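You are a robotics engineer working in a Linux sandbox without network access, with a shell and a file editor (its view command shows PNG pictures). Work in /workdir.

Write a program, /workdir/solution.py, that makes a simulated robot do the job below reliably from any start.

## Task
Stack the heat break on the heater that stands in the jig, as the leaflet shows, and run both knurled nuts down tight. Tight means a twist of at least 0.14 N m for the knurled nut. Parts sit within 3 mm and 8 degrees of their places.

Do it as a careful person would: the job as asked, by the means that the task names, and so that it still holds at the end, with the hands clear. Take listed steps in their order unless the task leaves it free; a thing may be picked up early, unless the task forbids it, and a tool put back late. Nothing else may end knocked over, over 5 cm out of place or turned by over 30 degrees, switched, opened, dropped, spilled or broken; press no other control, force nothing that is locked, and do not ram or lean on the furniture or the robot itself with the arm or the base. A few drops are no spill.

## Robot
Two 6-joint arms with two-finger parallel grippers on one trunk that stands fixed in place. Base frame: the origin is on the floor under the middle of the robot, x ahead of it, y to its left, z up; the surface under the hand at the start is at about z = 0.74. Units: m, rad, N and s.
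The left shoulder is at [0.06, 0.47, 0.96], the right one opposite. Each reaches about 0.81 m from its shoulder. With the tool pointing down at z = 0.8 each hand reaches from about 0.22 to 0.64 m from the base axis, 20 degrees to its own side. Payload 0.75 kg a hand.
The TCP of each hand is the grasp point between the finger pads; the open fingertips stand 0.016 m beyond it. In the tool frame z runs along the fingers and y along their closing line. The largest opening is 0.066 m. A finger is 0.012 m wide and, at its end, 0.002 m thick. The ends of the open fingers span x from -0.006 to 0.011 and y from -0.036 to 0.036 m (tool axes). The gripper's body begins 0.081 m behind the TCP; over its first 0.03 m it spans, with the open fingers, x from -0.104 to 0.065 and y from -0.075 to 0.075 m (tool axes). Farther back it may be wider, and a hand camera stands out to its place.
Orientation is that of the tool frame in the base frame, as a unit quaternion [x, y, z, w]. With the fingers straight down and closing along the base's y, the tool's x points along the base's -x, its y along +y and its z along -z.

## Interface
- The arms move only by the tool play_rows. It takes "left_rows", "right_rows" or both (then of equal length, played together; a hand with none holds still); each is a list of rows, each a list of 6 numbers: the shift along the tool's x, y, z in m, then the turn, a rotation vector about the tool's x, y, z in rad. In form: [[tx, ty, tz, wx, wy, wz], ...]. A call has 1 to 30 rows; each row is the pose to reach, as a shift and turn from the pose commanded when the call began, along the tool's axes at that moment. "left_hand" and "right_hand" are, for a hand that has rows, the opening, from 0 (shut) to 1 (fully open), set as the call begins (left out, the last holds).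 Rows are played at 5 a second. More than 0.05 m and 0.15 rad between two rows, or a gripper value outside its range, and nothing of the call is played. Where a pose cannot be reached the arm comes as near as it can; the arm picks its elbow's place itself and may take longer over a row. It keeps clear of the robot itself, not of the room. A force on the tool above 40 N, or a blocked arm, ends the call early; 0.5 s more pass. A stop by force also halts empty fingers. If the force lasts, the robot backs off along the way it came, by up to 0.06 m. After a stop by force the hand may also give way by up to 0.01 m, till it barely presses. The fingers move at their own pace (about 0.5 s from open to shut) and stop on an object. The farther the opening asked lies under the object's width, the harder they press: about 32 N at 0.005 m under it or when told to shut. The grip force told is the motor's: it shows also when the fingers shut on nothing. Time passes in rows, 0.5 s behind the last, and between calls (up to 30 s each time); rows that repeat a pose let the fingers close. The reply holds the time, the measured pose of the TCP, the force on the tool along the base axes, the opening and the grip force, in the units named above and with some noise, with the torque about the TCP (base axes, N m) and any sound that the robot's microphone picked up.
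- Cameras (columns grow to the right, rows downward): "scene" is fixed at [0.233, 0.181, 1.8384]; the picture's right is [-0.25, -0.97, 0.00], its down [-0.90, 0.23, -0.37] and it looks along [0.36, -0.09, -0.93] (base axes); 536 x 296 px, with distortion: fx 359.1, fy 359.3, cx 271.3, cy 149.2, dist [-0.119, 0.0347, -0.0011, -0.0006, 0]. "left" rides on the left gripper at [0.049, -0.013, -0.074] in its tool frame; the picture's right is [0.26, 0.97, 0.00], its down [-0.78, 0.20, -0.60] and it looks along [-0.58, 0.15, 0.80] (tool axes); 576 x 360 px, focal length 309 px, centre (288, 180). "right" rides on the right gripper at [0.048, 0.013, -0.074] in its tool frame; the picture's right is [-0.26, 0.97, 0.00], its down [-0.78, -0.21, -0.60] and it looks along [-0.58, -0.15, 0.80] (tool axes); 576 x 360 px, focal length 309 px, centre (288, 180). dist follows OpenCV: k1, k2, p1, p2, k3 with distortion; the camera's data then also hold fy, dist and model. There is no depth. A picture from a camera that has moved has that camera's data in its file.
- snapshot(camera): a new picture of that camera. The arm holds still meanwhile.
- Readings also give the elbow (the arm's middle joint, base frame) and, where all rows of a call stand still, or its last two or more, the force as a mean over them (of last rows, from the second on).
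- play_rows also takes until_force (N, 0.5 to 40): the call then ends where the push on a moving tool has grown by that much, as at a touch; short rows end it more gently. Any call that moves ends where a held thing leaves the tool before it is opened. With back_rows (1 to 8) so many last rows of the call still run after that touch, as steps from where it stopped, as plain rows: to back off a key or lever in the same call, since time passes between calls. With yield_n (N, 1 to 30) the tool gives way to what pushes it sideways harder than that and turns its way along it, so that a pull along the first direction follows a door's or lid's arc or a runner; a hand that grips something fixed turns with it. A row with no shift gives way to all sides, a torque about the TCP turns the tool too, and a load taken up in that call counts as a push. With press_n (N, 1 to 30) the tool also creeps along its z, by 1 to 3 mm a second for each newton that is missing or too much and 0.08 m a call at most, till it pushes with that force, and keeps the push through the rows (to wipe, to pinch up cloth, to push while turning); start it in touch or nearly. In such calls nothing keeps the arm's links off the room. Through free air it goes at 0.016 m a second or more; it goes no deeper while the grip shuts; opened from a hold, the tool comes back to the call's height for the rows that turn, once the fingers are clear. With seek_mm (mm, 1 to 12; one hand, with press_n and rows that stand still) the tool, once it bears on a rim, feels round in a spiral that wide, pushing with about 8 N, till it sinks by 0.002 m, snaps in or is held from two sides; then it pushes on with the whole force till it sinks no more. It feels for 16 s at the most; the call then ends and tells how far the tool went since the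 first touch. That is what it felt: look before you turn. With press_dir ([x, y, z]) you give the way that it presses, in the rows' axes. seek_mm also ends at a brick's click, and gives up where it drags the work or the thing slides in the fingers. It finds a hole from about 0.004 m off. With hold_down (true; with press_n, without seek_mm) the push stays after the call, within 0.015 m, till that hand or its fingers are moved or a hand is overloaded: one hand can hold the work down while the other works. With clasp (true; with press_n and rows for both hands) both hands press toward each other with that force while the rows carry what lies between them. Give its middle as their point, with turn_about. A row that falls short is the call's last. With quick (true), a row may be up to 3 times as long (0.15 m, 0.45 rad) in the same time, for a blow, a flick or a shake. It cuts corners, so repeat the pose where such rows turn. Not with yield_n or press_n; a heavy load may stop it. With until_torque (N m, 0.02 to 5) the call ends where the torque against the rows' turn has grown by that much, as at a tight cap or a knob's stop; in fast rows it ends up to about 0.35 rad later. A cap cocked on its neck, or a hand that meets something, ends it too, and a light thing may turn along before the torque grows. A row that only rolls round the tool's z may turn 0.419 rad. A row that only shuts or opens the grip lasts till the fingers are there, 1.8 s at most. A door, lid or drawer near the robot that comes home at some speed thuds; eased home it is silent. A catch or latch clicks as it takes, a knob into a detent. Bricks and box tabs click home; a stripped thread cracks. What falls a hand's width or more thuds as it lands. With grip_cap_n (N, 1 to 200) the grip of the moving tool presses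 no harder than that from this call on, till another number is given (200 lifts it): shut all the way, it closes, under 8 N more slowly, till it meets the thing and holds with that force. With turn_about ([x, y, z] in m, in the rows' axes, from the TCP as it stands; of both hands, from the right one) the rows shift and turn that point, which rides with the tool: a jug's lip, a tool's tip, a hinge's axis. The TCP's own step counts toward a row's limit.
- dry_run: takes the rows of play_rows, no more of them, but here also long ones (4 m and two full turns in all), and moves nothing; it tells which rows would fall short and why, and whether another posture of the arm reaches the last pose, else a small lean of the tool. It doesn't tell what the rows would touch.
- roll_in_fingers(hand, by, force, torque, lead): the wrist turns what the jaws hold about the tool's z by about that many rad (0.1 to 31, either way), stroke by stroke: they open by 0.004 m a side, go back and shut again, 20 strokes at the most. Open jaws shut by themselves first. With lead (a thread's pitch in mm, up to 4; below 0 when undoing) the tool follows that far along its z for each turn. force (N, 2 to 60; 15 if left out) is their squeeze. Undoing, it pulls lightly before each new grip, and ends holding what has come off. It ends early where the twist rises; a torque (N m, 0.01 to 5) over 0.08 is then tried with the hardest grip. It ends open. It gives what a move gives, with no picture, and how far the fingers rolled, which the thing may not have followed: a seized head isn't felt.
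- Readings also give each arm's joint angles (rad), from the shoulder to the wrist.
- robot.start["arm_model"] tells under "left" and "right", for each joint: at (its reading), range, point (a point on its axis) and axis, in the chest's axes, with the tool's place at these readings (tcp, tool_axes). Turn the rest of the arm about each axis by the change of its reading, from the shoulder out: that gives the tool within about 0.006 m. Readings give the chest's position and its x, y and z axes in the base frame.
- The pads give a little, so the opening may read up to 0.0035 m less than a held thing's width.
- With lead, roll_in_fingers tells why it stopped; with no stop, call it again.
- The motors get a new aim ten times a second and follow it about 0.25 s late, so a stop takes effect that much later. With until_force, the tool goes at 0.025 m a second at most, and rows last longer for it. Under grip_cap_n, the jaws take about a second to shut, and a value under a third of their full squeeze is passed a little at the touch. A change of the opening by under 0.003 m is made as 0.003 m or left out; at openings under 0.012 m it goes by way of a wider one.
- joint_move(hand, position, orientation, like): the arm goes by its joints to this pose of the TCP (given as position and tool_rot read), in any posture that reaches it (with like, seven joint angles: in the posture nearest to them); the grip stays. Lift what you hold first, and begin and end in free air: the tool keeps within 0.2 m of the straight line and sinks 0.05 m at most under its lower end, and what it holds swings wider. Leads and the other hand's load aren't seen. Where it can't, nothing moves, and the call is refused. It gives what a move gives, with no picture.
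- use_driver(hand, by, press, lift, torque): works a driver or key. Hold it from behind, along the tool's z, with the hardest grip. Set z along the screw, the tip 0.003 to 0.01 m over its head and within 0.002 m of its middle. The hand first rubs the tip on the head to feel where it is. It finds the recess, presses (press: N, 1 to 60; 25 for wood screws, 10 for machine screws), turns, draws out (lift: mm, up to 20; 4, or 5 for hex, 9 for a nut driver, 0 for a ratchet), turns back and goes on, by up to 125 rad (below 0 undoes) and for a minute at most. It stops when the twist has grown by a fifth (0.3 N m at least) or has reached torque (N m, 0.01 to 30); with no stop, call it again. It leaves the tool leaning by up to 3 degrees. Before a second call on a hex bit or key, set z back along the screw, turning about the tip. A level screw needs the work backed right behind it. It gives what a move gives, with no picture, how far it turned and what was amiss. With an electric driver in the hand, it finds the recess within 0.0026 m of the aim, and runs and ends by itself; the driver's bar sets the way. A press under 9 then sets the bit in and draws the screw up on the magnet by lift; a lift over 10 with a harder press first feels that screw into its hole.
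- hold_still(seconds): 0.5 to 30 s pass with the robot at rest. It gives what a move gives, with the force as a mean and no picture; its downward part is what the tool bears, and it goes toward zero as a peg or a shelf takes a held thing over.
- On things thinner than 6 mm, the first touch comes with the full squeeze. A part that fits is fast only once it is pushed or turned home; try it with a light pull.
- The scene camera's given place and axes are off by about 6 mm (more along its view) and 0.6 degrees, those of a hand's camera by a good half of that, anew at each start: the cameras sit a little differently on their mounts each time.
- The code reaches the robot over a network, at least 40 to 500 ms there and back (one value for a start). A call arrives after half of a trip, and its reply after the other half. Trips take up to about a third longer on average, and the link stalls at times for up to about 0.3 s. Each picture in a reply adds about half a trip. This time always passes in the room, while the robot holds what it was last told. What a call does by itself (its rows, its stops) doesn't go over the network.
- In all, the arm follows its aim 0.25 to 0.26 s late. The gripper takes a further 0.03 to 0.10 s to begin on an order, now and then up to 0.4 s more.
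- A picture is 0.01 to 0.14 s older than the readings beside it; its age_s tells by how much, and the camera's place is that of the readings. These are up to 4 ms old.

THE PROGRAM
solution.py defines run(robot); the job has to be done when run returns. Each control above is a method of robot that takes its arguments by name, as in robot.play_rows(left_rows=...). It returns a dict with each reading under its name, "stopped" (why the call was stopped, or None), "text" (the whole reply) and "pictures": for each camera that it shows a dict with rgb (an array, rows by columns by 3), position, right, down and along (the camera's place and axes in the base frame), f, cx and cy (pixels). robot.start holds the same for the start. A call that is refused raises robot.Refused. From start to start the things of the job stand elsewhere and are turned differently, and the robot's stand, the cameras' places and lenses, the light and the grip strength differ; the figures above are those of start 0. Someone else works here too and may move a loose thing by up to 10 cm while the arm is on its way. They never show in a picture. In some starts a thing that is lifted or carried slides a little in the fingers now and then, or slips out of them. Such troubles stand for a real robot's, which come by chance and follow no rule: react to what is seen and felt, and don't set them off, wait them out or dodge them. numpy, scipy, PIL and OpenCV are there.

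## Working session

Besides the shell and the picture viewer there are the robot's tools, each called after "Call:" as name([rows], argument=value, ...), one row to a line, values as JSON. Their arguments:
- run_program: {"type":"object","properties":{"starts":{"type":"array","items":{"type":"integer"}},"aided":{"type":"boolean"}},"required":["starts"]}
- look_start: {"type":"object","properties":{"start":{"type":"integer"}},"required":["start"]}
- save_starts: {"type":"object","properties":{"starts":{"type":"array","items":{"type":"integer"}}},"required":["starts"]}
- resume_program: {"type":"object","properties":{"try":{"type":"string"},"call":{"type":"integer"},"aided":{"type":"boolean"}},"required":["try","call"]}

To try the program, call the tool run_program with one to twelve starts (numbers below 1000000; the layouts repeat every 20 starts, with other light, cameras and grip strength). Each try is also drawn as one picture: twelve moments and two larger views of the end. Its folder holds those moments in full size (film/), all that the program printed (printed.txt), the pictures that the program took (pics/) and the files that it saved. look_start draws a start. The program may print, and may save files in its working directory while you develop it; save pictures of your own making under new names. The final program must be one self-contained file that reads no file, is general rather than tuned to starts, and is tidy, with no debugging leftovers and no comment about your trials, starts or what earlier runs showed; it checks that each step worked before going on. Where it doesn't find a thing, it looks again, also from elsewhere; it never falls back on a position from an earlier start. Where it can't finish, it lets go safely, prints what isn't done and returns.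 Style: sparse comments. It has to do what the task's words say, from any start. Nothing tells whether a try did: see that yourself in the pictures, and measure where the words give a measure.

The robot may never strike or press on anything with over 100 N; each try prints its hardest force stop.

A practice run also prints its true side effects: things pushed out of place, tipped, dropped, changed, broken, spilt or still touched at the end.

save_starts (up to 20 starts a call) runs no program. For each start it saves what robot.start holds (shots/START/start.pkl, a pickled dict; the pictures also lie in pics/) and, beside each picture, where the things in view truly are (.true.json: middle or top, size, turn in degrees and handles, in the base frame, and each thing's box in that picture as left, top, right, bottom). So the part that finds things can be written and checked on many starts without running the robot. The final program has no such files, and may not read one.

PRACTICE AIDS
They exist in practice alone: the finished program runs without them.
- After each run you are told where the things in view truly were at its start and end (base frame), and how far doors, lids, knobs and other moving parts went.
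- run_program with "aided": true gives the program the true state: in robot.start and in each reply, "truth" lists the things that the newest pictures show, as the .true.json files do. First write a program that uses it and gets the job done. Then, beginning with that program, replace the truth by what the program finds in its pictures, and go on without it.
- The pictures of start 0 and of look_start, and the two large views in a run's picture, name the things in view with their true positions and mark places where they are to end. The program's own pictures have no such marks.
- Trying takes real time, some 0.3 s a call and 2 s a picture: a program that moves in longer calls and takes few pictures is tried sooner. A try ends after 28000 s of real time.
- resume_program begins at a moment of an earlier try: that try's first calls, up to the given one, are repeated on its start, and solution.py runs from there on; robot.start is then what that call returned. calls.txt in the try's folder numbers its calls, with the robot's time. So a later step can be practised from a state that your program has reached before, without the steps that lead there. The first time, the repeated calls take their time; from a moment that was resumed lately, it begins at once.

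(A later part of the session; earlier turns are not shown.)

```bash
cd /workdir; cat src/d_vision.py
```

```text
# ---------------------------------------------------------------- pictures

def spread(mm, degrees=0.0):
    return np.r_[np.broadcast_to(mm, 3) * MM, np.broadcast_to(degrees, 3) * DEG]


class View:
    """A picture, the pose of its camera and the bodies that may hide one another in it."""

    def __init__(self, reply, camera, pose=None, bodies=(), fingers=()):
        picture, self.camera = reply["pictures"][camera], camera
        self.rgb = np.asarray(picture["rgb"], np.float32)
        r, g, b = cv2.split(self.rgb)
        self.tones = cv2.merge([0.3 * r + 0.55 * g + 0.15 * b, 0.9 * (r - g), 0.9 * ((r + g) / 2 - b)])
        self.f, self.centre = picture["f"], np.array([picture["cx"], picture["cy"]]) - 0.5
        self.radial = np.asarray(picture.get("dist", (0, 0)))[:2]
        self.size = np.array(self.rgb.shape[1::-1])
        axes = np.array([picture["right"], picture["down"], picture["along"]]).T
        self.pose = pose or Pose(picture["position"], rot(rotvec(axes)))
        self.bodies = list(bodies)
        self.fingers = [Body(finger.solids, self.pose.inv() @ finger.pose) for finger in fingers]

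    @cached_property
    def field(self):
        return cv2.copyMakeBorder(grain(self.tones, 1.5)[1:-1, 1:-1], 1, 1, 1, 1, cv2.BORDER_CONSTANT)

    def project(self, points):
        c = self.pose.inv()(points)
        xy = np.clip(c[..., :2] / np.maximum(c[..., 2:], 1e-6), -3, 3)
        if self.radial.any():
            r2 = (xy ** 2).sum(-1, keepdims=True)
            xy = xy * (1 + self.radial[0] * r2 + self.radial[1] * r2 ** 2)
        return self.f * xy + self.centre

    def inside(self, uv):
        return np.all((uv > 3) & (uv < self.size - 4), axis=-1)

    def sees(self, points, also=()):
        seen = self.inside(self.project(points))
        for finger in self.fingers:
            seen &= ~finger.hides(self.pose.inv()(points), np.zeros(3))
        for body in {*self.bodies, *also}:
            if seen.any():
                seen[seen] = ~body.hides(points[seen], self.pose.p)
        return seen

    def scale(self, point):
        return self.f / np.linalg.norm(self.pose.p - point)

    def colours(self, points, also=()):
        return sample(self.rgb, self.project(points)[None])[0][self.sees(points, also)]

    def outline(self, body):
        points, tangents = body.edges(self.pose.p, 2.5 / self.scale(body.pose.p))
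        seen = self.sees(body.pose(points), [body])
        return points[seen], tangents[seen]

    def trace(self, pose, points, tangents):
        uv = self.project(pose(points))
        along = unit(self.project(pose(points + 1e-5 * tangents)) - uv)
        return uv, along[:, ::-1] * [1, -1]

    def crossings(self, uv, normal, reach):
        """Offsets and strengths of the edges that cross each normal."""
        s = np.arange(-reach - 1.25, reach + 1.3, 0.5)
        along = normal[:, None, ::-1] * [1, -1]
        line = uv[:, None] + s[:, None] * normal[:, None]
        profile = np.mean([sample(self.tones, line + k * along) for k in (-1.2, 0, 1.2)], axis=0)
        step = np.linalg.norm(profile[:, 3:] - profile[:, :-3], axis=2)
        a, b, c = step[:, :-2], step[:, 1:-1], step[:, 2:]
        peak = (b > a) & (b >= c) & (b > 4)
        offset = s[1:-4] + 0.75 + 0.25 * (c - a) / np.maximum(2 * b - a - c, 1e-6) * peak
        rival = np.maximum(cv2.dilate(b, np.ones((1, 11))), 1e-6)
        return offset, peak * b / (b + 15) * np.minimum(1, 1.5 * b / rival) ** 2


def sample(image, uv):
    uv = uv.astype(np.float32)
    return cv2.remap(image, uv[..., 0], uv[..., 1], cv2.INTER_LINEAR, borderMode=cv2.BORDER_REPLICATE)


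def grain(tones, blur):
    """The direction of the edge at each pixel as a doubled angle, fading where there is no contrast."""
    smooth = cv2.GaussianBlur(tones, (0, 0), blur)
    gx, gy = cv2.Sobel(smooth, -1, 1, 0) / 8, cv2.Sobel(smooth, -1, 0, 1) / 8
    xx, xy, yy = (gx * gx).sum(2), (gx * gy).sum(2), (gy * gy).sum(2)
    power = xx + yy
    power = 0.6 * power + 0.4 * cv2.dilate(power, np.ones((5, 5))) + 6 / blur ** 2
    return cv2.merge([(xx - yy) / power, 2 * xy / power])


def doubled(normal):
    return np.stack([normal[..., 0] ** 2 - normal[..., 1] ** 2, 2 * normal[..., 0] * normal[..., 1]], -1)


def best_shift(view, bodies, reach, rolls=(0.0,)):
    """The shift and roll in the picture that lay the bodies' outlines best on its edges."""
    traces = [view.trace(body.pose, *view.outline(body)) for body in bodies]
    uv, normal = (np.vstack(t) for t in zip(*traces))
    if not len(uv):
        return np.zeros(2), 0.0
    step = 1 if reach < 20 else 2
    field = cv2.copyMakeBorder(grain(view.tones, step)[1:-1, 1:-1], 1, 1, 1, 1, cv2.BORDER_CONSTANT)
    span = np.arange(-int(reach), int(reach) + 1, step)
    shifts = np.stack(np.meshgrid(span, span), -1).reshape(-1, 1, 2)
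    every = 1 + len(uv) // 500
    uv, wanted = uv[::every] - view.centre, doubled(normal[::every])
    scores = np.array([(sample(field, uv @ rot(UP * roll)[:2, :2].T + view.centre + shifts) * wanted).sum(2).mean(1)
                       for roll in rolls]) - 0.04 * (shifts ** 2).sum((1, 2)) / reach ** 2
    i, k = np.unravel_index(scores.argmax(), scores.shape)
    return shifts[k, 0], rolls[i]


def aim_camera(view, bodies, reach, rolls=(0.0,)):
    (du, dv), roll = best_shift(view, bodies, reach, rolls)
    view.pose = view.pose @ Pose(R=rot([dv / view.f, -du / view.f, -roll]))


def aim_body(view, body, reach):
    scale = view.scale(body.pose.p)
    shift, _ = best_shift(view, [body], reach * scale)
    body.pose = body.pose + view.pose.R[:, :2] @ shift / scale


def best_poses(views, solids, poses, reach):
    """The poses, each shifted sideways to where its outline lies best on the pictures' edges, the best first."""
    span, ranking = np.linspace(-reach, reach, 17), []
    shifts = np.array(list(product(span, span, [0])))
    for pose in poses:
        scores, count = np.zeros(len(shifts)), 20
        for view in views:
            uv, normal = view.trace(pose, *view.outline(Body(solids, pose)))
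            if len(uv):
                moves = view.project(pose.p + shifts) - view.project(pose.p)
                scores += (sample(view.field, uv + moves[:, None]) * doubled(normal)).sum((1, 2))
                count += len(uv)
        ranking.append((scores.max() / count, pose + shifts[scores.argmax()]))
    return [pose for _, pose in sorted(ranking, key=lambda entry: -entry[0])]


class Fit:
    """Moves cameras and bodies, each held to a prior (pose, spread), till the outlines lie on the pictures' edges."""

    def __init__(self, views, bodies, priors, coarsest=2.5):
        self.priors = priors
        self.columns = {item: slice(6 * i, 6 * i + 6) for i, item in enumerate(priors)}
        self.stiffness = np.diag(1 / np.maximum(np.concatenate([s for _, s in priors.values()]), 1e-6) ** 2)
        self.matches = {}
        for width in [w for w in (6, 4, 2.5, 1.5, 1, 0.7) if w <= coarsest]:
            pairs = []
            for view in views:
                for body in bodies:
                    points, tangents = view.outline(body)
                    self.matches[view, body] = np.zeros(0)
                    if len(points):
                        uv, normal = view.trace(body.pose, points, tangents)
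                        pairs.append((view, body, points, uv, normal, *view.crossings(uv, normal, 2.5 * width + 2)))
            for _ in range(3):
                self.step(pairs, width)

    def step(self, pairs, width):
        self.information = np.zeros_like(self.stiffness)
        pull = self.stiffness @ np.concatenate([pose - item.pose for item, (pose, _) in self.priors.items()])
        for view, body, points, uv, normal, offsets, strengths in pairs:
            world = body.pose(points)
            misses = offsets - ((view.project(world) - uv) * normal).sum(1, keepdims=True)
            weights = strengths * np.exp(-0.5 * (misses / width) ** 2)
            chosen = np.arange(len(points)), weights.argmax(1)
            self.matches[view, body] = weights[chosen]
            c = view.pose.inv()(world)
            slope = (view.f / c[:, 2:] * np.c_[normal, -(normal * c[:, :2]).sum(1) / c[:, 2]]) @ view.pose.R.T
            J = np.zeros((len(points), len(pull)))
            for item, sign in ((body, 1), (view, -1)):
                if item in self.columns:
                    J[:, self.columns[item]] = sign * np.c_[slope, np.cross(world - item.pose.p, slope)]
            weighted = J.T * weights[chosen] / (0.4 + 0.4 * width) ** 2
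            self.information += weighted @ J
            pull += weighted @ misses[chosen]
        change = np.linalg.solve(self.information + self.stiffness, pull)
        for item, columns in self.columns.items():
            item.pose = item.pose + change[columns]

    def support(self, body, view=None):
        """The share of the body's visible outline that lies on an edge."""
        found = np.concatenate([[]] + [m for (v, b), m in self.matches.items() if b is body and view in (v, None)])
        return float((found > 0.2).sum() / max(len(found), 12))


class Plan:
    """Lays pictures out on level planes, as seen from straight above, to search them for a body's outline."""

    def __init__(self, views, middle, reach, cell):
        self.views, self.cell, self.fields = views, cell, {}
        xs, ys = (m + np.arange(-r, r, cell) for m, r in zip(middle[:2], reach))
        self.grid = np.stack([*np.meshgrid(xs, ys), np.zeros((len(ys), len(xs)))], -1)

    def field(self, z):
        z = round(z / (2 * self.cell)) * 2 * self.cell
        if z not in self.fields:
            size = self.grid.shape[1::-1]
            coarse = cv2.resize(self.grid, None, fx=0.2, fy=0.2) + UP * z
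            total, count = 0.0, 0.7
            for view in self.views:
                seen = view.sees(coarse.reshape(-1, 3)).reshape(coarse.shape[:2])
                seen = cv2.resize(seen.astype(np.float32), size)[..., None]
                total = total + seen * grain(sample(view.tones, view.project(self.grid + UP * z)), 1.2)
                count = count + seen
            self.fields[z] = total / count
        return self.fields[z]

    def scores(self, body):
        """How well a body that stands over the origin would match at each point of the grid."""
        eye = body.pose.p + UP * 10
        points, tangents = body.edges(eye, self.cell)
        points, tangents = body.pose(points), tangents @ body.pose.R.T
        seen = ~body.hides(points, eye) & (np.abs(tangents[:, 2]) < 0.8)
        points, normals = points[seen], unit(tangents[seen, 1::-1] * [1, -1])
        cells = np.rint(points[:, :2] / self.cell).astype(int)
        half = np.abs(cells).max()
        kernel = np.zeros((2 * half + 1, 2 * half + 1, 2), np.float32)
        np.add.at(kernel, (cells[:, 1] + half, cells[:, 0] + half), doubled(normals) / len(points))
        field = self.field(np.percentile(points[:, 2], 70))
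        return sum(cv2.filter2D(field[..., i], -1, kernel[..., i], borderType=cv2.BORDER_CONSTANT) for i in range(2))

    def matches(self, solids, attitudes, count, allowed=True):
        scores = np.array([self.scores(Body(solids, attitude)) for attitude in attitudes])
        best = scores.max(0) * allowed
        rows, columns = np.nonzero((best == cv2.dilate(best, np.ones((15, 15)))) & (best > 0.05))
        order = np.argsort(-best[rows, columns])[:count]
        return [attitudes[scores[:, r, c].argmax()] + self.grid[r, c] for r, c in zip(rows[order], columns[order])]
```

```bash
cd /workdir; cat src/e_arm.py
```

```text
# ---------------------------------------------------------------- arms

UPPER_ARM, FOREARM, HAND_LENGTH = np.array([0.05955, 0, 0.3]), 0.3, 0.1998
FLANGE = np.array([[0, 0, 1.0], [0, 1, 0], [-1, 0, 0]])
JOINT_RANGE = np.array([[-3.0, -1.75, 0.42, -2.95, 0.12, -2.95], [3.0, 1.17, 3.0, 2.95, 2.14, 2.95]])
GRIP_FORCE = 15
ERROR_SPREAD = np.r_[np.full(6, 0.03), spread((25, 25, 10), (0.7, 0.7, 2)), spread(4, 0.4)]


class Trouble(Exception):
    pass


def hand_axes(heading, tilt, roll=0.0):
    """Fingers tilted from straight down toward a heading; with no roll they close level, the camera below them."""
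    return rot(UP * heading) @ rot([0, np.pi - tilt, 0]) @ rot(UP * roll)


def pinching(point, heading, tilt):
    axes = hand_axes(heading, tilt)
    return Pose(point - axes @ PINCH, axes)


class Lag:
    """Learns how far each joint comes to rest from its command, by its load and the way it last turned."""

    def __init__(self):
        self.weights = np.array([[0, 0, 5, 0], [0, 2.5, 4, 1.1], [0, 2, 4, 1],
                                 [0, 1, 3, 0], [0, 7, 2, 1], [0, 0, 4, 0]]) * MM
        self.doubt = np.tile(np.diag(np.array([4, 2, 3, 1]) * MM) ** 2, (6, 1, 1))

    @staticmethod
    def terms(load, way):
        return np.c_[np.ones(6), load, -way, -way * np.abs(load)]

    def expected(self, load, way):
        return (self.weights * self.terms(load, way)).sum(1)

    def learn(self, load, way, moved, lag):
        self.doubt += np.diag(np.array([2, 0, 1, 0]) * MM) ** 2 * min(1.0, 0.02 + np.abs(moved).max())
        for i, terms in enumerate(self.terms(load, way)):
            surprise = lag[i] - self.weights[i] @ terms
            if way[i] * moved[i] > 0.002 or way[i] * surprise < 0:
                gain = self.doubt[i] @ terms / (terms @ self.doubt[i] @ terms + (0.0012 if i == 0 else 0.003) ** 2)
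                self.weights[i] += gain * surprise
                self.doubt[i] -= np.outer(gain, terms @ self.doubt[i])


class Arm:
    def __init__(self, robot, side, on_reply):
        self.robot, self.side, self.on_reply = robot, side, on_reply
        model = robot.start["arm_model"][side]
        self.sign = model["axis"][0][2]
        self.shoulder = Pose(np.add(model["point"][1], robot.start["chest position"]).round(3))
        self.errors = np.zeros(18)
        self.sightings = {}
        self.lag = Lag()
        self.command = None
        self.read(robot.start)
        self.mount = self.chain(self.q)[0].inv() @ View(robot.start, side).pose
        self.home = Pose(self.shoulder([0.22, self.sign * 0.14, 0.12]), hand_axes(self.sign * 20 * DEG, 0))

    def chain(self, q, base=None):
        base = base or self.shoulder
        p, R, axes, points = base.p, base.R, [], []
        x, y = np.eye(3)[:2]
        for axis, angle, link in ((self.sign * UP, q[0], 0 * x), (y, q[1], UPPER_ARM), (y, q[2] - np.pi / 2, 0 * x),
                                  (self.sign * x, q[3], FOREARM * x), (y, q[4], 0 * x),
                                  (self.sign * x, q[5], HAND_LENGTH * x)):
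            axes.append(R @ axis)
            points.append(p)
            R = R @ rot(axis * angle)
            p = p + R @ link
        return Pose(p, R @ FLANGE), np.array(axes), np.array(points)

    def tool_at(self, q):
        return self.chain(q + self.errors[:6], self.shoulder + self.errors[6:12])[0]

    def joints_for(self, tool):
        """The joint readings that put the true tool at a pose, or None if it is out of reach."""
        local = (self.shoulder + self.errors[6:12]).inv() @ tool
        wrist = local.p - HAND_LENGTH * local.R[:, 2]
        upper, crook = np.linalg.norm(UPPER_ARM), np.arctan2(UPPER_ARM[0], UPPER_ARM[2])
        bend = np.arccos(np.clip((wrist @ wrist - upper ** 2 - FOREARM ** 2) / (2 * upper * FOREARM), -1, 1))
        lift = np.arctan2(flat(wrist), wrist[2]) - np.arctan2(FOREARM * np.sin(bend), upper + FOREARM * np.cos(bend))
        M = (rot(UP * bearing(wrist)) @ rot([0, lift + bend - np.pi / 2, 0])).T @ local.R @ FLANGE.T
        q = np.array([self.sign * bearing(wrist), lift - crook, bend + crook, self.sign * np.arctan2(M[1, 0], -M[2, 0]),
                      np.arccos(np.clip(M[0, 0], -1, 1)), self.sign * np.arctan2(M[0, 1], M[0, 2])]) - self.errors[:6]
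        return q if np.all((q > JOINT_RANGE[0]) & (q < JOINT_RANGE[1])) else None

    @property
    def tool(self):
        return self.tool_at(self.q)

    pose = tool

    @property
    def lens(self):
        return self.mount + self.errors[12:]

    @property
    def camera(self):
        return self.tool @ self.lens

    def toward(self, point):
        return bearing(point - self.shoulder.p)

    def hand(self, tool=None, gap=None):
        tool, gap = tool or self.tool, self.gap if gap is None else gap
        return [Body(FINGERS[s], tool @ Pose((0, s * gap / 2, 0))) for s in (1, -1)] + [Body(PALM, tool)]

    def clearance(self, tool, gap, points):
        return min(body.distance(points) for body in self.hand(tool, gap))

    def lowest(self, tool=None, gap=None):
        return min(finger.cloud()[:, 2].min() for finger in self.hand(tool, gap)[:2])

    def looking_at(self, point, distance, heading, tilt, roll=0.0):
        axes = hand_axes(heading, tilt, roll)
        return Pose(point - axes @ self.lens([0, 0, distance]), axes)

    def calibrate(self):
        """Fit joint offsets, shoulder and camera mount to the camera poses found in pictures, discounting odd ones."""
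        for tolerance in (np.inf, np.inf, 100, 30, 10, 10):
            H, pull = np.diag(ERROR_SPREAD ** -2.0), -self.errors / ERROR_SPREAD ** 2
            base = self.shoulder + self.errors[6:12]
            for view, (q, information) in self.sightings.items():
                tool, axes, points = self.chain(q + self.errors[:6], base)
                expected = tool @ self.lens
                miss = view.pose - expected
                J = np.c_[np.r_[np.cross(axes, expected.p - points).T, axes.T], np.eye(6), np.kron(np.eye(2), tool.R)]
                J[:3, 9:12] = np.cross(np.eye(3), expected.p - base.p).T
                weight = np.linalg.inv(np.linalg.inv(information + np.eye(6)) + np.diag(spread(0.25, 0.06) ** 2))
                weight /= 1 + miss @ weight @ miss / tolerance
                H += J.T @ weight @ J
                pull += J.T @ weight @ miss
            self.errors = self.errors + np.linalg.solve(H, pull)

    def read(self, reply):
        q = np.delete(reply[self.side + "_joint angles"], 2)
        told = Pose(reply[self.side + "_position"], Rotation.from_quat(reply[self.side + "_tool_rot"]).as_matrix())
        pose, axes, points = self.chain(q)
        # The pose is told more finely than the joint angles are.
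        noise = spread(0.1, 0.05)
        J = np.r_[np.cross(axes, pose.p - points).T, axes.T] / noise[:, None]
        self.q = q + np.linalg.solve(J.T @ J + np.eye(6) / 0.0006 ** 2, J.T @ ((told - pose) / noise))
        self.gap, self.squeeze = reply[self.side + "_finger_gap"], reply[self.side + "_grip_force"]
        self.twist = reply[self.side + "_torque"][2]

    def load(self, q):
        pose, axes, points = self.chain(q)
        weights = ((8, (points[1] + points[2]) / 2, 1), (8, (points[2] + points[4]) / 2, 2), (9, pose([-0.015, 0, -0.11]), 5))
        return sum(weight * (axes * np.cross(UP, at - points)).sum(1) * (np.arange(6) <= last) for weight, at, last in weights)

    def anchor(self):
        """Rows count from the commanded pose, which no reading tells: set it."""
        self.command = self.chain(self.q - self.lag.expected(self.load(self.q), np.zeros(6)))[0]
        with suppress(self.robot.Refused):
            self.on_reply(self.robot.joint_move(hand=self.side, position=self.command.p.tolist(),
                                                orientation=Rotation.from_matrix(self.command.R).as_quat().tolist(),
                                                like=np.insert(self.q, 2, 0).tolist()))

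    def play(self, poses, gap=None, **options):
        if gap is not None:
            options[self.side + "_hand"] = float(min(gap / FULL_GAP, 1))
        while poses:
            steps = [self.command.inv() @ pose for pose in poses[:30]]
            rows = [np.r_[step.p, rotvec(step.R)].round(7).tolist() for step in steps]
            rows = list(takewhile(lambda row: np.linalg.norm(row[3:]) < 2.4, rows))
            try:
                reply = self.robot.play_rows(**{self.side + "_rows": rows}, **options)
            except self.robot.Refused as refusal:
                self.command = None
                raise Trouble(f"a move of the {self.side} arm was refused: {refusal}")
            stop = reply["stopped"] or "out of reach" in reply["text"] and "out of reach"
            self.command, poses = None if stop else poses[len(rows) - 1], poses[len(rows):]
            self.on_reply(reply)
            if stop:
                raise Trouble(f"the {self.side} arm stopped: {stop}")

    def follow(self, path, free=True, **options):
        """Play a path of joint readings, each joint's command leading it by its expected lag."""
        if self.command is None:
            self.anchor()
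        start = self.q
        path = np.array([start] + list(path))
        steps = np.diff(path, axis=0)
        ways = np.sign(steps) * (np.abs(steps).sum(0) > np.array([0.3, 0.8, 1, 2, 1.5, 4]) * MM)
        commands = [q - self.lag.expected(self.load(q), way) for q, way in zip(path, np.r_[ways[:1], ways])]
        self.play([self.chain(q)[0] for q in commands + commands[-1:]], **options)
        if free:
            self.lag.learn(self.load(self.q), ways[-1], self.q - start, self.q - commands[-1])

    def glide(self, tool, speed=0.1, straight=True, **options):
        """Go to a true pose, along a straight line or else by the joints, easing in and out."""
        start, goal = self.tool, self.joints_for(tool)
        if goal is None:
            raise Trouble(f"the {self.side} arm cannot reach {tool.p.round(3)}")
        twist = tool - start
        seconds = max(np.linalg.norm(twist[:3]) / speed, np.abs(goal - self.q).max() / 0.7)
        for n in range(int(seconds * 5) + 2, 400):
            shares = np.interp(np.arange(1, n + 1) / n, [0, 0.12, 0.75, 0.9, 1], [0, 0.07, 0.87, 0.98, 1])
            path = [self.joints_for(start + twist * s) if straight else self.q + (goal - self.q) * s for s in shares]
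            if any(q is None for q in path):
                return self.glide(tool, speed, False, **options)
            poses = [start] + [self.tool_at(q) for q in path]
            hops = np.array([b - a for a, b in zip(poses, poses[1:])]).reshape(-1, 2, 3)
            if np.all(np.linalg.norm(hops, axis=2) < [0.028, 0.095]):
                return self.follow(path, **options)

    def settle(self, tool):
        for _ in range(5):
            self.glide(tool, 0.04)
            miss = tool(PINCH) - self.tool(PINCH)
            if np.linalg.norm(miss) < 1.2 * MM:
                break
        if np.linalg.norm(miss) > 3 * MM:
            raise Trouble(f"the {self.side} hand does not get to its place")

    def touch_down(self, tool):
        """Set the fingertips on the top just below a pose, making up for how the arm gives way."""
        aim = tool + -4 * MM * UP
        for _ in range(4):
            self.glide(aim, 0.01, free=False)
            miss = (tool(PINCH) - self.tool(PINCH)) * [1, 1, 0]
            if flat(miss) < 0.8 * MM:
                break
            aim += miss

    def grip(self, gap, force=GRIP_FORCE):
        if self.command is None:
            self.anchor()
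        self.play([self.command] * (7 if gap == 0 else 3), gap, grip_cap_n=force)
```

```bash
cd /workdir; cat src/f_cell.py
```

```text
# ---------------------------------------------------------------- what is where

class Part(Body):
    """A part of the kit, riding on the board, the heater or a hand."""

    def __init__(self, kind, pose, carrier, floor=BOARD_TOP):
        super().__init__(kind.solids, pose)
        self.kind, self.floor = kind, floor
        self.ride(carrier)

    def ride(self, carrier):
        self.carrier, self.offset = carrier, carrier.pose.inv() @ self.pose

    def square_up(self, tool):
        """Follow the closing fingers, which centre the part and turn it square to their pads."""
        across, axis = tool.R[:, 1], self.pose.R[:, 2]
        middle = self.middle - across * (across @ (self.middle - tool.p))
        turn = rot(unit(np.cross(across, axis)) * wrap(np.arcsin(0.9999 * across @ axis), np.pi / 2))
        self.pose = Pose(middle, turn @ self.pose.R) @ Pose(-UP * self.kind.height / 2)

    @property
    def grasp(self):
        return self.offset.inv()

    @property
    def middle(self):
        return self.pose(UP * self.kind.height / 2)


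class Cell:
    def __init__(self, robot):
        self.robot = robot
        self.arms = [Arm(robot, side, self.read) for side in ("left", "right")]
        self.board, self.heater = Body(BOARD, Pose()), Body(HEATER, Pose())
        self.parts, self.greys = [], {}

    def read(self, reply):
        for arm in self.arms:
            arm.read(reply)
        self.update()
        for part in self.parts:
            if part.carrier in self.arms and part.carrier.gap < 0.65 * part.kind.span(part.grasp):
                self.parts.remove(part)
                raise Trouble(f"the {part.kind.name} slipped out of the fingers")

    def update(self):
        for part in self.parts:
            part.pose = part.carrier.pose @ part.offset

    def on(self, carrier):
        return [part for part in self.parts if part.carrier is carrier]

    def other(self, arm):
        return self.arms[arm is self.arms[0]]

    def obstacles(self, but=None):
        bodies = [self.board, self.heater] + self.on(self.board) + self.on(self.heater)
        return np.vstack([body.cloud() for body in bodies if body is not but])

    def view(self, arm=None, expected=()):
        camera = arm.side if arm else "scene"
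        bodies = [self.board, self.heater, *self.parts, *expected] + [b for a in self.arms if a is not arm for b in a.hand()]
        return View(self.robot.snapshot(camera=camera), camera, arm and arm.camera, bodies, arm.hand()[:2] if arm else ())

    def find_board(self, views):
        self.board.pose = self.heater.pose = Pose()
        attitudes = [upright(UP * BOARD_TOP, yaw) for yaw in np.arange(0, 180, 2) * DEG]
        fits = []
        for pose in Plan(views, (0.55, 0), (0.5, 0.7), 5 * MM).matches([PLANK], attitudes, 3):
            for turn in (0, np.pi):
                board = Body(BOARD, pose @ Pose(R=rot(UP * turn)))
                fit = Fit(views, [board], {board: (board.pose, spread((20, 20, 2), (0.1, 0.1, 3)))})
                fits.append((fit.support(board), *board.pose.p[:2], board.pose.yaw))
        support, x, y, yaw = max(fits, default=np.zeros(4))
        self.board.pose = upright((x, y, BOARD_TOP), yaw)
        self.heater.pose = self.board.pose @ HEATER_IN_JIG
        return support > 0.45

    def sight_camera(self, arm):
        """Take a picture of the kit and learn from it where the arm's camera truly is."""
        view, kit = self.view(arm), [self.board, self.heater]
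        reach, rolls = (36, 3) if arm.sightings else (70, 8)
        aim_camera(view, kit, reach, np.arange(-rolls, rolls + 1) * DEG)
        fit = Fit([view], kit, {view: (view.pose, spread(15, 4))}, 6)
        if fit.support(self.board) > 0.6:
            arm.sightings[view] = arm.q, fit.information
            arm.calibrate()

    def review_sightings(self, arm):
        """Fit each picture again, from where all of them together put its camera."""
        for _ in range(2):
            for view, (q, _) in arm.sightings.items():
                view.pose = arm.tool_at(q) @ arm.lens
                fit = Fit([view], [self.board, self.heater], {view: (view.pose, spread(5, 1))})
                arm.sightings[view] = q, fit.information
            arm.calibrate()
        views, arm.sightings = list(arm.sightings), {}
        return views

    def sight_board(self, views):
        fit = Fit(views, [self.board], {self.board: (self.board.pose, spread((10, 10, 0), (0, 0, 2)))}, 6)
        self.heater.pose = self.board.pose @ HEATER_IN_JIG
        self.update()
        return fit.support(self.board) > 0.55

    def sight_stack(self, arms, expected=()):
        """Take pictures of the stack and place the heater as the first arm sees it."""
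        views = [self.view(arm, expected) for arm in arms]
        priors = {view: (view.pose, spread(0.6, 0.12)) for view in views[1:]}
        priors[self.heater] = self.board.pose @ HEATER_IN_JIG, spread((2, 2, 0.7), (0.25, 0.25, 1))
        aim_body(views[0], self.heater, 8 * MM)
        for view in views[1:]:
            aim_camera(view, [self.heater], 12)
        if Fit(views, [self.heater], priors).support(self.heater) < 0.45:
            raise Trouble("the heater is not where it was")
        self.update()
        return views

    def sight_part(self, arm, part, reach):
        """Check that a part still lies where it was seen, and place it as this arm sees it."""
        view, expected = self.view(arm), part.pose
        aim_body(view, part, reach)
        if Fit([view], [part], {part: (expected, spread(0.7, (0, 0, 3)))}, 4).support(part) < 0.55:
            self.parts.remove(part)
            raise Trouble(f"the {part.kind.name} is not where it was")
        part.ride(part.carrier)

    def sight_load(self, part):
        """Find how a part that is held over the stack sits in the fingers, where it may have slid or swung."""
        arm, expected, fits = part.carrier, part.pose, []
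        views = self.sight_stack([arm, self.other(arm)])
        pinch = arm.tool @ Pose(PINCH)
        for swing in (None, 0, 5, -5, 10, -10, 16, -16, 24, -24):
            if swing is not None:
                part.pose = pinch @ Pose(R=rot([0, swing * DEG, 0])) @ pinch.inv() @ expected
                for view, reach in zip(views[::-1] * 2, (7, 7, 3, 3)):
                    aim_body(view, part, reach * MM)
            fit = Fit(views, [part], {part: (part.pose, spread(2, 4))}, 4)
            fits.append((fit.support(part) + 0.03 * (swing is None), part.pose))
            if fits[-1][0] > 0.85:
                break
        support, part.pose = max(fits, key=lambda fit: fit[0])
        if support < 0.55:
            raise Trouble(f"the {part.kind.name} is not seen in the fingers")
        # Small parts show their lean too poorly to be trusted over the way they were taken.
        if not part.kind.is_ring and (expected.inv() @ part.pose).lean < 5 * DEG:
            Fit(views, [part], {part: (Pose(part.pose.p, expected.R), spread(1, 0.2))})
        part.ride(arm)

    def find_on_pin(self, seat, arms):
        part, fits = Part(seat.kind, self.heater.pose @ seat.pose(seat.z), self.heater), []
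        views = self.sight_stack(arms, [part])
        for z in np.arange(seat.z, seat.top + 1.5 * MM, 2 * MM):
            part.pose, lean = self.heater.pose @ seat.pose(z), 6 if fits else 1
            fit = Fit(views, [part], {part: (part.pose, spread((0.4, 0.4, 1), (lean, lean, 1)))})
            fits.append((fit.support(part) * (self.colour(part.kind, part.pose, views) in (part.kind.colour, None)), part.pose))
            if fits[0][0] > 0.75:
                break
        support, part.pose = max(fits, key=lambda fit: fit[0])
        part.ride(self.heater)
        return part if support > 0.62 else None

    def colour(self, kind, pose, views):
        face = kind.upper_face(pose)
        found = [view.colours(face, [Body(kind.solids, pose)]) / self.greys[view.camera]
                 for view in views if unit(view.pose.p - face[0])[2] > 0.2]
        if sum(map(len, found)) < 5:
            return None
        # Glare only ever brightens, so the darker samples tell the colour.
        r, g, b = np.percentile(np.vstack(found), 20, axis=0) + 0.01
        tint = np.array([(r + g + b) / 3, (r - g) / (r + g), (g - b) / (g + b)])
        return min(COLOURS, key=lambda name: np.linalg.norm((tint - COLOURS[name]) * [0.3, 1, 1]))

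    def tops(self, grid):
        """The heights at which a part may rest, the likeliest first, and where on a plan each of them lies."""
        points = self.board.pose.inv()(grid)
        for height, solids in TOPS.items():
            yield BOARD_TOP + height * MM, np.any([solid.covers(points) for solid in solids], axis=0)
        yield TABLE_TOP, ~PLANK.covers(points)

    def places(self, kind, plan, attitudes, count):
        """The likeliest poses for a part on each top, with the top's height and the pictures that show the place best."""
        vacant = self.vacant(kind, plan.grid)
        for floor, allowed in self.tops(plan.grid):
            poses = [attitude + UP * floor for attitude in attitudes]
            for pose in plan.matches(kind.solids, poses, count if floor <= BOARD_TOP else count // 2, allowed & vacant):
                face = kind.upper_face(pose)
                yield pose, floor, sorted(plan.views, key=lambda view: -view.scale(pose.p) * view.sees(face).mean())[:4]

    def standing(self, kind, plan):
        return self.places(kind, plan, kind.spins, 8)

    def fallen(self, kind, plan, leans):
        attitudes = list(kind.tipped(lean for lean in leans if lean <= 90 or not kind.reversible))
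        for match, floor, views in self.places(kind, plan, kind.spins + attitudes * kind.can_lie, 6):
            if floor <= BOARD_TOP or 90 in leans:
                poses = [attitude + np.r_[match(UP * kind.height / 2)[:2], floor] for attitude in attitudes]
                for pose in best_poses(views, kind.solids, poses, (kind.radius + kind.height) / 2)[:3 if kind.is_ring else 5]:
                    yield best_poses(views, kind.solids, [pose @ spin for spin in kind.spins], 3 * MM)[0], floor, views

    def lying(self, kind, plan):
        return self.fallen(kind, plan, (90, 180)) if kind.can_lie else ()

    def leaning(self, kind, plan):
        return self.fallen(kind, plan, (25, 45, 70, 110, 135, 155) if kind.can_lie else (10, 20, 30))

    def vacant(self, kind, points):
        return np.all([np.linalg.norm((points - part.middle)[..., :2], axis=-1)
                       > 0.8 * (part.kind.radius + min(part.kind.radius, kind.radius)) for part in self.on(self.board)], axis=0)

    def fitted(self, kind, guesses, count):
        """Parts fitted from guessed poses, with their support, till so many have been made out clearly."""
        clear = []
        for pose, floor, views in guesses:
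            if self.colour(kind, pose, views) == kind.colour:
                part = Part(kind, pose, self.board, BOARD_TOP if floor == BOARD_TOP + STAND_HEIGHT * MM else floor)
                slack = 0.2 if abs(wrap(pose.lean, np.pi / 2)) < DEG else 6
                support = Fit(views, [part], {part: (pose, spread((2, 2, 0.75 * slack), (slack, slack, 8)))}).support(part)
                yield support - 0.01 * slack, part
                if support > 0.87 and all(flat(part.middle - middle) > kind.radius for middle in clear):
                    clear.append(part.middle)
                if len(clear) == count:
                    return

    def take_stock(self, wanted, views):
        """Find the loose parts: the best matches that do not overlap, as many of each kind as are wanted."""
        for view in views:
            view.bodies = [body for body in view.bodies if body not in self.on(self.board)]
        self.parts = [part for part in self.parts if part.carrier is not self.board]
        plan, missing, found = Plan(views, self.board.pose.p - (0.09, 0, 0), (0.24, 0.44), MM), list(wanted), []
        for search, enough in ((self.standing, 0.85), (self.lying, 0.8), (self.leaning, 0.68)):
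            for kind in dict.fromkeys(missing):
                found += self.fitted(kind, search(kind, plan), missing.count(kind))
            for support, part in sorted(found, key=lambda match: -match[0]):
                if support > enough and part.kind in missing and self.vacant(part.kind, part.middle):
                    missing.remove(part.kind)
                    part.ride(self.board)
                    self.parts.append(part)
```

```bash
cd /workdir; cat src/g_job.py
```

```text
# ---------------------------------------------------------------- the job

TILT = 48 * DEG
OVER_STUDS = 60 * MM
NUT_OPENING = 31 * MM
TIGHT = 0.14
ATTEMPTS = 10

# Looks at the kit: the point (ahead of the board's middle, toward the arm's side, up; m), the camera's distance,
# and the hand's heading, tilt and roll (degrees).
OVERVIEW = [((0, 0.08, 0), 0.45, 0, 0, 0), ((0, 0.17, 0), 0.34, 10, -10, 35), ((0, 0.17, 0), 0.3, -25, -15, -35),
            ((0, 0.17, 0), 0.25, 0, 15, 0)]
STACK = (0.01, 0, 0.185)
FROM_NEAR_SIDE, FROM_FAR_SIDE = (STACK, 0.2, 22, 30, 0), (STACK, 0.2, 32, 70, -152)
CALIBRATION = (OVERVIEW[:1] + [(STACK, 0.25, 0, 12, 0), (STACK, 0.17, 0, 42, 0), FROM_FAR_SIDE,
                               ((0, 0.17, 0), 0.36, 10, 25, -140)] + OVERVIEW[1:])
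SEARCH = [((-0.13, 0.03, 0), 0.3, 0, -15, 0), ((-0.2, 0.2, 0), 0.33, 0, -20, 0), ((-0.1, 0.35, 0), 0.33, 0, -20, 0),
          ((0.1, 0.3, 0), 0.36, 0, -5, 0), ((0.1, 0.03, 0), 0.33, 35, 15, 0)]


class Job(Cell):
    def __init__(self, robot):
        super().__init__(robot)
        self.seats = list(LEAFLET)
        self.tight, self.free_twists = set(), {}
        self.last_tried, self.failed_grasps = None, []

    def porch(self, arm):
        heading = arm.toward(self.heater.pose.p)
        return pinching(self.heater.pose.p + 0.09 * UP - 0.11 * level(heading + arm.sign * 25 * DEG), heading, TILT)

    def travel(self, arm, goal, gap=None):
        """Go to a pose by the shortest route that keeps the hand and its load clear."""
        start, load = arm.tool, self.on(arm)
        if np.linalg.norm((goal - start) / spread(6, 3)) < 1 and gap is None:
            return
        clouds = [self.obstacles(), np.vstack([body.cloud() for body in self.other(arm).hand()])]

        def room(tool):
            bodies = arm.hand(tool, max(arm.gap, gap or 0)) + [Body(part.solids, tool @ part.offset) for part in load]
            return np.array([min(body.distance(cloud) for body in bodies) for cloud in clouds])

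        @cache
        def squeeze(a, b):
            qa, qb = arm.q if a is start else arm.joints_for(a), arm.joints_for(b)
            if qa is None or qb is None:
                return np.inf
            return max(np.maximum(wanted - room(arm.tool_at(q)), 0).sum() for q in np.linspace(qa, qb, 20))

        wanted = np.minimum(np.minimum(room(start), room(goal)) - 3 * MM, 25 * MM)
        stops = product(([], [start + 0.06 * UP]), ([], [self.porch(arm)], [arm.home]), ([], [goal + 0.06 * UP]))
        best = np.inf, [goal]
        for route in sorted((sum(via, []) + [goal] for via in stops), key=len):
            best = min(best, (max(map(squeeze, [start] + route, route)), route), key=lambda option: option[0])
            if best[0] == 0:
                break
        for pose in best[1]:
            arm.glide(pose, 0.16, False, gap=gap)

    def vantage(self, arm, look):
        (ahead, aside, up), distance, heading, tilt, roll = look
        point = self.board.pose.p + (ahead, -arm.sign * aside, up)
        return arm.looking_at(point, distance, arm.toward(point) + arm.sign * heading * DEG, tilt * DEG, arm.sign * roll * DEG)

    def watch(self, arm, look):
        self.travel(arm, self.vantage(arm, look), FULL_GAP if arm.gap < 0.9 * FULL_GAP else None)

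    def tour(self, arm, looks):
        self.travel(self.other(arm), self.other(arm).home)
        for look in looks:
            if arm.joints_for(self.vantage(arm, look)) is not None:
                self.watch(arm, look)
                yield

    def calibrate(self, arm):
        for _ in self.tour(arm, CALIBRATION):
            self.sight_camera(arm)
        views = self.review_sightings(arm)
        if len(views) < 6:
            raise Trouble(f"the {arm.side} camera does not find the kit")
        self.greys[arm.side] = np.median(np.vstack([view.colours(self.board.cloud()) for view in views]), axis=0)
        return views

    def survey(self):
        for arm in self.arms:
            self.travel(arm, arm.home, FULL_GAP)
        if not self.find_board([self.view()]) and not self.find_board([self.view(arm) for arm in [None] + self.arms]):
            raise Trouble("the kit board is not found")
        self.update()
        return [view for arm in self.arms for view in self.calibrate(arm)]

    def look_around(self, widely):
        views = [self.view(arm) for arm in self.arms if len(self.greys) == 2 for _ in self.tour(arm, OVERVIEW)]
        if not views or not self.sight_board(views):
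            views = self.survey()
        wanted = [seat.kind for seat in self.seats]
        if widely and wanted:
            views += [self.view(arm) for arm in self.arms for _ in self.tour(arm, SEARCH)]
        self.take_stock(wanted, views)

    def nearest(self, kind):
        loose = [part for part in self.on(self.board) if part.kind is kind]
        if not loose:
            raise Trouble(f"a {kind.name} is not found")
        return min(loose, key=lambda part: part.pose.p[0] - 0.1 * abs(part.pose.p[1]))

    def holding(self, grasp, seat, z, heading):
        """The tool pose that holds a part upright over its seat, with its foot at height z."""
        turn = heading - bearing((self.heater.pose @ grasp).R[:, 2])
        if seat.kind.is_ring:
            turn -= wrap(turn, np.pi / 2)
        return self.heater.pose @ seat.pose(z, turn) @ grasp

    def effort(self, arm, tool, opening, obstacles, least_room=0.5 * MM):
        """How awkward it is to bring the open hand to a pose and away again; infinite where that cannot be done."""
        path = [tool @ Pose(-back * UP) for back in (0, 0.02, 0.07)] + [tool + 0.04 * UP]
        joints = [arm.joints_for(pose) for pose in path]
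        if any(q is None for q in joints):
            return np.inf
        bottom = min(arm.lowest(tool, opening) + 0.5 * MM, tool(PALM[0].corners)[:, 2].min() - 5 * MM)
        room = min(arm.clearance(pose, opening, obstacles[obstacles[:, 2] > bottom]) for pose in path)
        elbow, wrist = np.min(joints, axis=0)[[2, 4]]
        strain = max(0, 0.3 - wrist) + max(0, 0.7 - elbow) + flat(tool.p - arm.shoulder.p)
        return max(0, 10 - room / MM) + 10 * strain if room > least_room else np.inf

    def grasps(self, part, tilts, skews):
        """Ways up to take a part, each with a tool pose that pinches it, its tilt and how far it is askew."""
        kind, middle = part.kind, Pose(part.middle)
        for flip, tilt, spin, skew in product([Pose(), kind.flip][:1 + kind.reversible], tilts, range(0, 360, 5), skews):
            tool = part.pose @ flip @ pinching(UP * (kind.height / 2 if skew else kind.grip_height), spin * DEG, tilt)
            if tool.R[2, 2] < -0.45 and abs(tool.R[2, 1]) < (0.05 if kind.can_lie else 0.45):
                yield flip, upright(middle.p, skew) @ middle.inv() @ tool, tilt, abs(wrap(skew, np.pi / 2)) + abs(tool.R[2, 1])

    def choose_grasp(self, part, seat=None):
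        """An arm, the way up to take a part and the tool's pose on it; given a seat, such that it can be set down there."""
        kind, obstacles, options = part.kind, self.obstacles(part), [(np.inf, None)]
        tilts = np.array((48, 52, 44, 56, 61) if seat else range(-126, 127, 7)) * DEG
        skews = np.array((0, -15, 15, -30, 30, 80, 90, 100) if abs(part.pose.R[2, 2]) < 0.75 and not seat else [0]) * DEG
        for arm, (flip, tool, tilt, askew) in product(self.arms, self.grasps(part, tilts, skews)):
            back, heading = (part.pose @ flip).inv(), arm.toward(self.heater.pose.p)
            opening = kind.opening(back @ tool)
            tool += UP * max(0, part.floor + MM - arm.lowest(tool, opening))
            grasp = back @ tool
            if (any(np.linalg.norm((tool - failed) / spread(8, 12)) < 1 for failed in self.failed_grasps)
                    or seat and arm.joints_for(self.holding(grasp, seat, OVER_STUDS, heading)) is None):
                continue
            cost = (self.effort(arm, tool, opening, obstacles, 0.5 * MM if seat else -2 * MM) + 10 * askew
                    + 15 * kind.is_ring * abs(wrap(bearing(grasp.R[:, 1]) - np.pi / 4, np.pi / 2))
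                    + 0.3 * abs(wrap(bearing(tool.R[:, 1]) - np.pi / 2 - heading))
                    + (10 * abs(tilt - TILT) if seat else 3 * flat(tool.R[:, 2])))
            options.append((cost, (arm, flip, grasp)))
        return min(options, key=lambda option: option[0])[1]

    def make_way(self, arm, tool):
        """Send the other arm to watch the stack, or home if it would be in this arm's way there."""
        other = self.other(arm)
        if min(arm.sign * (self.heater.pose.p - tool(-back * UP))[1] for back in (0, 0.27)) < 0.08:
            self.travel(other, other.home)
        else:
            self.watch(other, FROM_FAR_SIDE)

    def pick(self, part, arm, flip, grasp):
        part.offset = part.offset @ flip
        self.update()
        self.make_way(arm, part.pose @ grasp)
        self.travel(arm, part.pose @ grasp @ Pose(-70 * MM * UP), FULL_GAP)
        self.sight_part(arm, part, 5 * MM)
        arm.glide(part.pose @ grasp @ Pose(-12 * MM * UP), 0.06, gap=part.kind.opening(grasp))
        self.failed_grasps.append(part.pose @ grasp)
        arm.settle(part.pose @ grasp)
        self.sight_part(arm, part, 2 * MM)
        if part.middle[2] < part.floor + 3 * MM:
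            arm.touch_down(part.pose @ grasp)
        arm.grip(0)
        if abs(arm.gap + MM - part.kind.span(grasp)) > 3 * MM:
            raise Trouble(f"the fingers missed the {part.kind.name}")
        self.failed_grasps.clear()
        part.square_up(arm.tool)
        part.ride(arm)
        arm.glide(arm.tool + 40 * MM * UP, 0.05)

    def fetch(self, part, seat):
        direct = self.choose_grasp(part, seat)
        way = direct or self.choose_grasp(part)
        if not way:
            self.failed_grasps.clear()
            raise Trouble(f"the {part.kind.name} lies where no hand can take it")
        surely_upright = part.kind.reversible or part.pose.lean < 10 * DEG
        self.pick(part, *way)
        if not (direct and surely_upright):
            raise Trouble(f"the {part.kind.name} has to be set down and taken anew")

    def clear_spots(self, arm, kind):
        """Places on the arm's half of the board with room for a part, the roomiest first."""
        obstacles = self.obstacles()
        obstacles = obstacles[obstacles[:, 2] > BOARD_TOP + MM, :2]
        spots = self.board.pose(np.array(list(product(range(-120, 41, 20), range(-240, 241, 20), [0]))) * MM)
        spots = spots[arm.sign * (self.board.pose.p - spots)[:, 1] > 0.05]
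        room = np.linalg.norm(spots[:, None, :2] - obstacles, axis=2).min(1) - kind.radius
        return spots[np.argsort(-room)[:np.sum(room > 12 * MM)]]

    def choose_parking(self, part):
        """A tool pose that leaves a held part standing, or else lying, where it can be taken to the stack from."""
        arm, kind, obstacles = part.carrier, part.kind, self.obstacles()
        standing = np.arctan2(-part.offset.R[0, 2], -part.offset.R[2, 2])
        turns = [0] + [np.pi] * kind.reversible + [np.pi / 2, -np.pi / 2] * kind.can_lie
        tilts = [tilt for tilt in wrap(standing + np.array(turns)) if abs(tilt) < 66 * DEG]
        for tilt, spot, heading in product(tilts + [TILT], self.clear_spots(arm, kind), np.arange(0, 360, 20) * DEG):
            tool = pinching(spot, heading, tilt)
            tool += UP * (spot[2] - min(arm.lowest(tool), Body(kind.solids, tool @ part.offset).cloud()[:, 2].min()))
            if self.effort(arm, tool, kind.opening(part.grasp), obstacles) < 8 and (
                    tilt == TILT or self.choose_grasp(Part(kind, tool @ part.offset, self.board), self.seats[0])):
                return tool
        raise Trouble(f"there is no place to leave the {kind.name}")

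    def park(self, part):
        arm, tool = part.carrier, self.choose_parking(part)
        self.travel(self.other(arm), self.other(arm).home)
        self.travel(arm, tool + 40 * MM * UP)
        arm.glide(tool + 5 * MM * UP, 0.04)
        arm.glide(tool + -MM * UP, 0.01, free=False)
        self.parts.remove(part)
        arm.grip(part.kind.opening(part.grasp))
        arm.glide(tool + 40 * MM * UP, 0.04)

    def choose_descent(self, part, seat, gap):
        """The heading that lets the fingers take the part lowest down its pin, and how low that is."""
        arm, grasp, options = part.carrier, part.grasp, []
        obstacles = self.obstacles()
        obstacles = obstacles[obstacles[:, 2] > self.heater.pose.p[2] - 0.1]
        for swerve in [0] if part.kind.is_ring else np.arange(-24, 25, 6) * DEG:
            heading, low = arm.toward(self.heater.pose.p) + swerve, seat.top
            if any(arm.joints_for(self.holding(grasp, seat, z, heading)) is None for z in (seat.z, OVER_STUDS + 0.01)):
                continue
            while low > seat.z + 1.4 * MM and all(
                    arm.clearance(self.holding(grasp, seat, low - MM, heading), opening, obstacles) > 1.5 * MM
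                    for opening in (gap, part.kind.width)):
                low -= MM
            options.append((low + 8 * MM * abs(swerve), heading, low))
        if not options:
            raise Trouble(f"the {part.kind.name} sits too crooked in the fingers")
        return min(options)[1:]

    def misfit(self, part, seat, nudge):
        """How far a part's holes are from where they are aimed, sideways."""
        pose = (self.heater.pose @ seat.pose(0) + nudge).inv() @ part.pose
        turned = part.kind.is_ring * STUD_CIRCLE * MM * abs(wrap(pose.yaw, np.pi / 2))
        return np.hypot(abs(pose.p[0]) + turned, pose.p[1])

    def height(self, part):
        return self.heater.pose.inv()(part.pose.p)[2]

    def thread(self, part, seat, heading):
        """Bring a held part over its pin and down onto it; where it lands on the tip, try round about."""
        def lower(z, speed, **options):
            part.carrier.glide(self.holding(part.grasp, seat, z, heading) + nudge, speed, **options)

        def line_up():
            for _ in range(6):
                lower(seat.top + 3 * MM, 0.04)
                if self.misfit(part, seat, nudge) < 0.55 * MM:
                    break
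            self.sight_load(part)
            return self.misfit(part, seat, nudge) < 0.85 * MM

        for attempt in range(18):
            nudge = 0.35 * MM * max(attempt - 2, 0) ** 0.5 * level(2.4 * attempt)
            if any(line_up() for _ in range(3)):
                for _ in range(3):
                    if self.height(part) > seat.top - 2.5 * MM:
                        lower(seat.top - 4.5 * MM, 0.01, free=False)
                self.sight_load(part)
                cocked = part.kind.is_ring * STUD_CIRCLE * MM * abs(part.pose.R[:, 2] @ self.heater.pose.R[:, 1])
                if self.height(part) + cocked < seat.top - 2 * MM and self.misfit(part, seat, nudge) < 2.5 * MM:
                    return
                lower(seat.top + 6 * MM, 0.03, free=False)
                self.sight_load(part)
        raise Trouble(f"the {part.kind.name} does not go onto its pin")

    def set_down(self, part, seat):
        arm, gap = part.carrier, part.kind.width + 7 * MM
        heading, _ = self.choose_descent(part, seat, gap)
        self.travel(arm, self.holding(part.grasp, seat, OVER_STUDS, heading))
        self.watch(self.other(arm), FROM_FAR_SIDE)
        self.sight_load(part)
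        heading, low = self.choose_descent(part, seat, gap)
        self.thread(part, seat, heading)
        for _ in range(3):
            arm.glide(self.holding(part.grasp, seat, low, heading), 0.02, free=False)
            if self.height(part) < low + 2.5 * MM:
                break
            self.sight_load(part)
        self.parts.remove(part)
        arm.grip(gap)
        arm.glide(self.holding(part.grasp, seat, OVER_STUDS + 5 * MM, heading), 0.05)

    def back_off(self):
        """Bring both hands into free air, and leave what they hold on the board."""
        for arm in self.arms:
            if not self.on(arm) and arm.squeeze > 2:
                arm.grip(arm.gap + 8 * MM)
            if arm.clearance(arm.tool, arm.gap, self.obstacles()) < 25 * MM or arm.lowest() < BOARD_TOP:
                rises = [arm.tool + rise * MM * UP for rise in range(60, 0, -10)]
                arm.glide(next((pose for pose in rises if arm.joints_for(pose) is not None), rises[-1]), 0.04, free=False)
            arm.anchor()
            for part in self.on(arm):
                self.park(part)
        for arm in self.arms:
            self.travel(arm, arm.home, FULL_GAP)

    def inspect(self, seat, arm):
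        self.watch(arm, FROM_NEAR_SIDE)
        self.watch(self.other(arm), FROM_FAR_SIDE)
        return self.find_on_pin(seat, [arm, self.other(arm)])

    def sits(self, part, seat):
        return part is not None and self.height(part) < seat.z + 1.8 * MM and part.offset.lean < 6 * DEG

    def fill(self, seat):
        part = self.inspect(seat, self.arms[0]) if seat is self.last_tried else None
        if not self.sits(part, seat):
            if part:
                self.parts.append(part)
            else:
                part = self.nearest(seat.kind)
            self.fetch(part, seat)
            self.last_tried = seat
            self.set_down(part, seat)
            part = self.inspect(seat, part.carrier)
            if not self.sits(part, seat):
                raise Trouble(f"the {seat.kind.name} has not come to rest in its seat")
        if seat.kind is NUT:
            self.parts.append(part)
        else:
            self.heater.solids = self.heater.solids + [solid.moved(part.offset.p) for solid in part.solids]

    def nut_grasp(self, arm, nut, swing, lift=0.0):
        return pinching(nut.pose.p + (NUT.grip_height - MM + lift) * UP, arm.toward(nut.pose.p) + swing, TILT)

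    def sight_nut(self, arm, nut):
        views = self.sight_stack([arm])
        if Fit(views, [nut], {nut: (nut.pose, spread((0.3, 0.3, 1), 0.1))}).support(nut) < 0.5:
            raise Trouble("the nut is not seen on its stud")
        nut.offset = Pose(np.r_[nut.offset.p[:2], self.height(nut)])
        self.update()

    def stroke(self, arm, nut, span, force, readings):
        """Grip the nut, swing the hand clockwise round it, let go and swing back. Returns the greatest twist felt."""
        swings = np.linspace(span, -span, max(int(span / (5 * DEG)) + 1, readings + 1))
        path, twists = [arm.joints_for(self.nut_grasp(arm, nut, swing)) for swing in swings], []
        arm.follow(path[:1] + path[:len(path) - readings + 1], False, gap=NUT.width - 8 * MM, grip_cap_n=force, quick=True)
        for q in path[len(path) - readings + 1:]:
            twists.append(arm.twist)
            arm.follow([q], False, quick=True)
        twists.append(arm.twist)
        arm.follow(path[-1:] * (force > GRIP_FORCE) + path[::-1], False, gap=NUT_OPENING, quick=True)
        return max(twists)

    def tighten(self, nut):
        arm = min(self.arms, key=lambda arm: flat(nut.pose.p - arm.shoulder.p))

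        def in_reach(swing):
            q = arm.joints_for(self.nut_grasp(arm, nut, swing))
            return q is not None and q[2] > 0.62

        span = max((s for s in np.arange(12, 47, 2) * DEG if in_reach(s) and in_reach(-s)), default=10 * DEG)
        self.travel(self.other(arm), self.other(arm).home)
        self.travel(arm, self.nut_grasp(arm, nut, span, 25 * MM), NUT_OPENING)
        self.sight_nut(arm, nut)
        arm.glide(self.nut_grasp(arm, nut, span), 0.05)
        free, heights = self.free_twists.setdefault(nut, []), []
        while self.height(nut) > NUT_DOWN + 0.5 * MM or len(free) < 6:
            free += [self.stroke(arm, nut, span, 12, 1) for _ in range(2)]
            self.sight_nut(arm, nut)
            heights.append(self.height(nut))
            if len(heights) > 5 and heights[-6] - heights[-1] < 0.4 * MM:
                break
        # On a nut that no longer turns, the twist comes and goes as the pads ride over the knurl.
        felt_tight = []
        while sum(felt_tight) < 4 and len(felt_tight) < 20:
            felt_tight.append(self.stroke(arm, nut, span, 34, 5) - np.median(free) > 1.1 * TIGHT)
            self.sight_nut(arm, nut)
        arm.glide(self.nut_grasp(arm, nut, span, 25 * MM), 0.05)
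        if self.height(nut) > NUT_DOWN + 1.5 * MM:
            raise Trouble("the nut binds above its washer")
        if sum(felt_tight) > 1:
            self.tight.add(nut)

    def persist(self, step, subject):
        for attempt in range(ATTEMPTS):
            try:
                if attempt or not self.greys:
                    self.look_around(widely=attempt > 1)
                return step(subject)
            except Trouble as trouble:
                if attempt == ATTEMPTS - 1:
                    raise
                print(f"Trying again: {trouble}.")
                self.withdraw()

    def withdraw(self):
        for _ in range(3):
            with suppress(Trouble):
                return self.back_off()

    def work(self):
        while self.seats:
            self.persist(self.fill, self.seats[0])
            self.seats.pop(0)
        first, second = self.on(self.heater)
        # The second nut presses the stack together, which may slacken the first.
        for nut in (first, second, first):
            self.persist(self.tighten, nut)
        if len(self.tight) < 2:
            raise Trouble("the fingers slip before the twist is reached")


def run(robot):
    job = Job(robot)
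    try:
        job.work()
    except Trouble as trouble:
        undone = [f"put on the {seat.kind.name}" for seat in job.seats] + [f"tighten {2 - len(job.tight)} of the nuts"]
        print(f"Giving up: {trouble}. Not done: {', '.join(undone)}.")
    job.withdraw()
```

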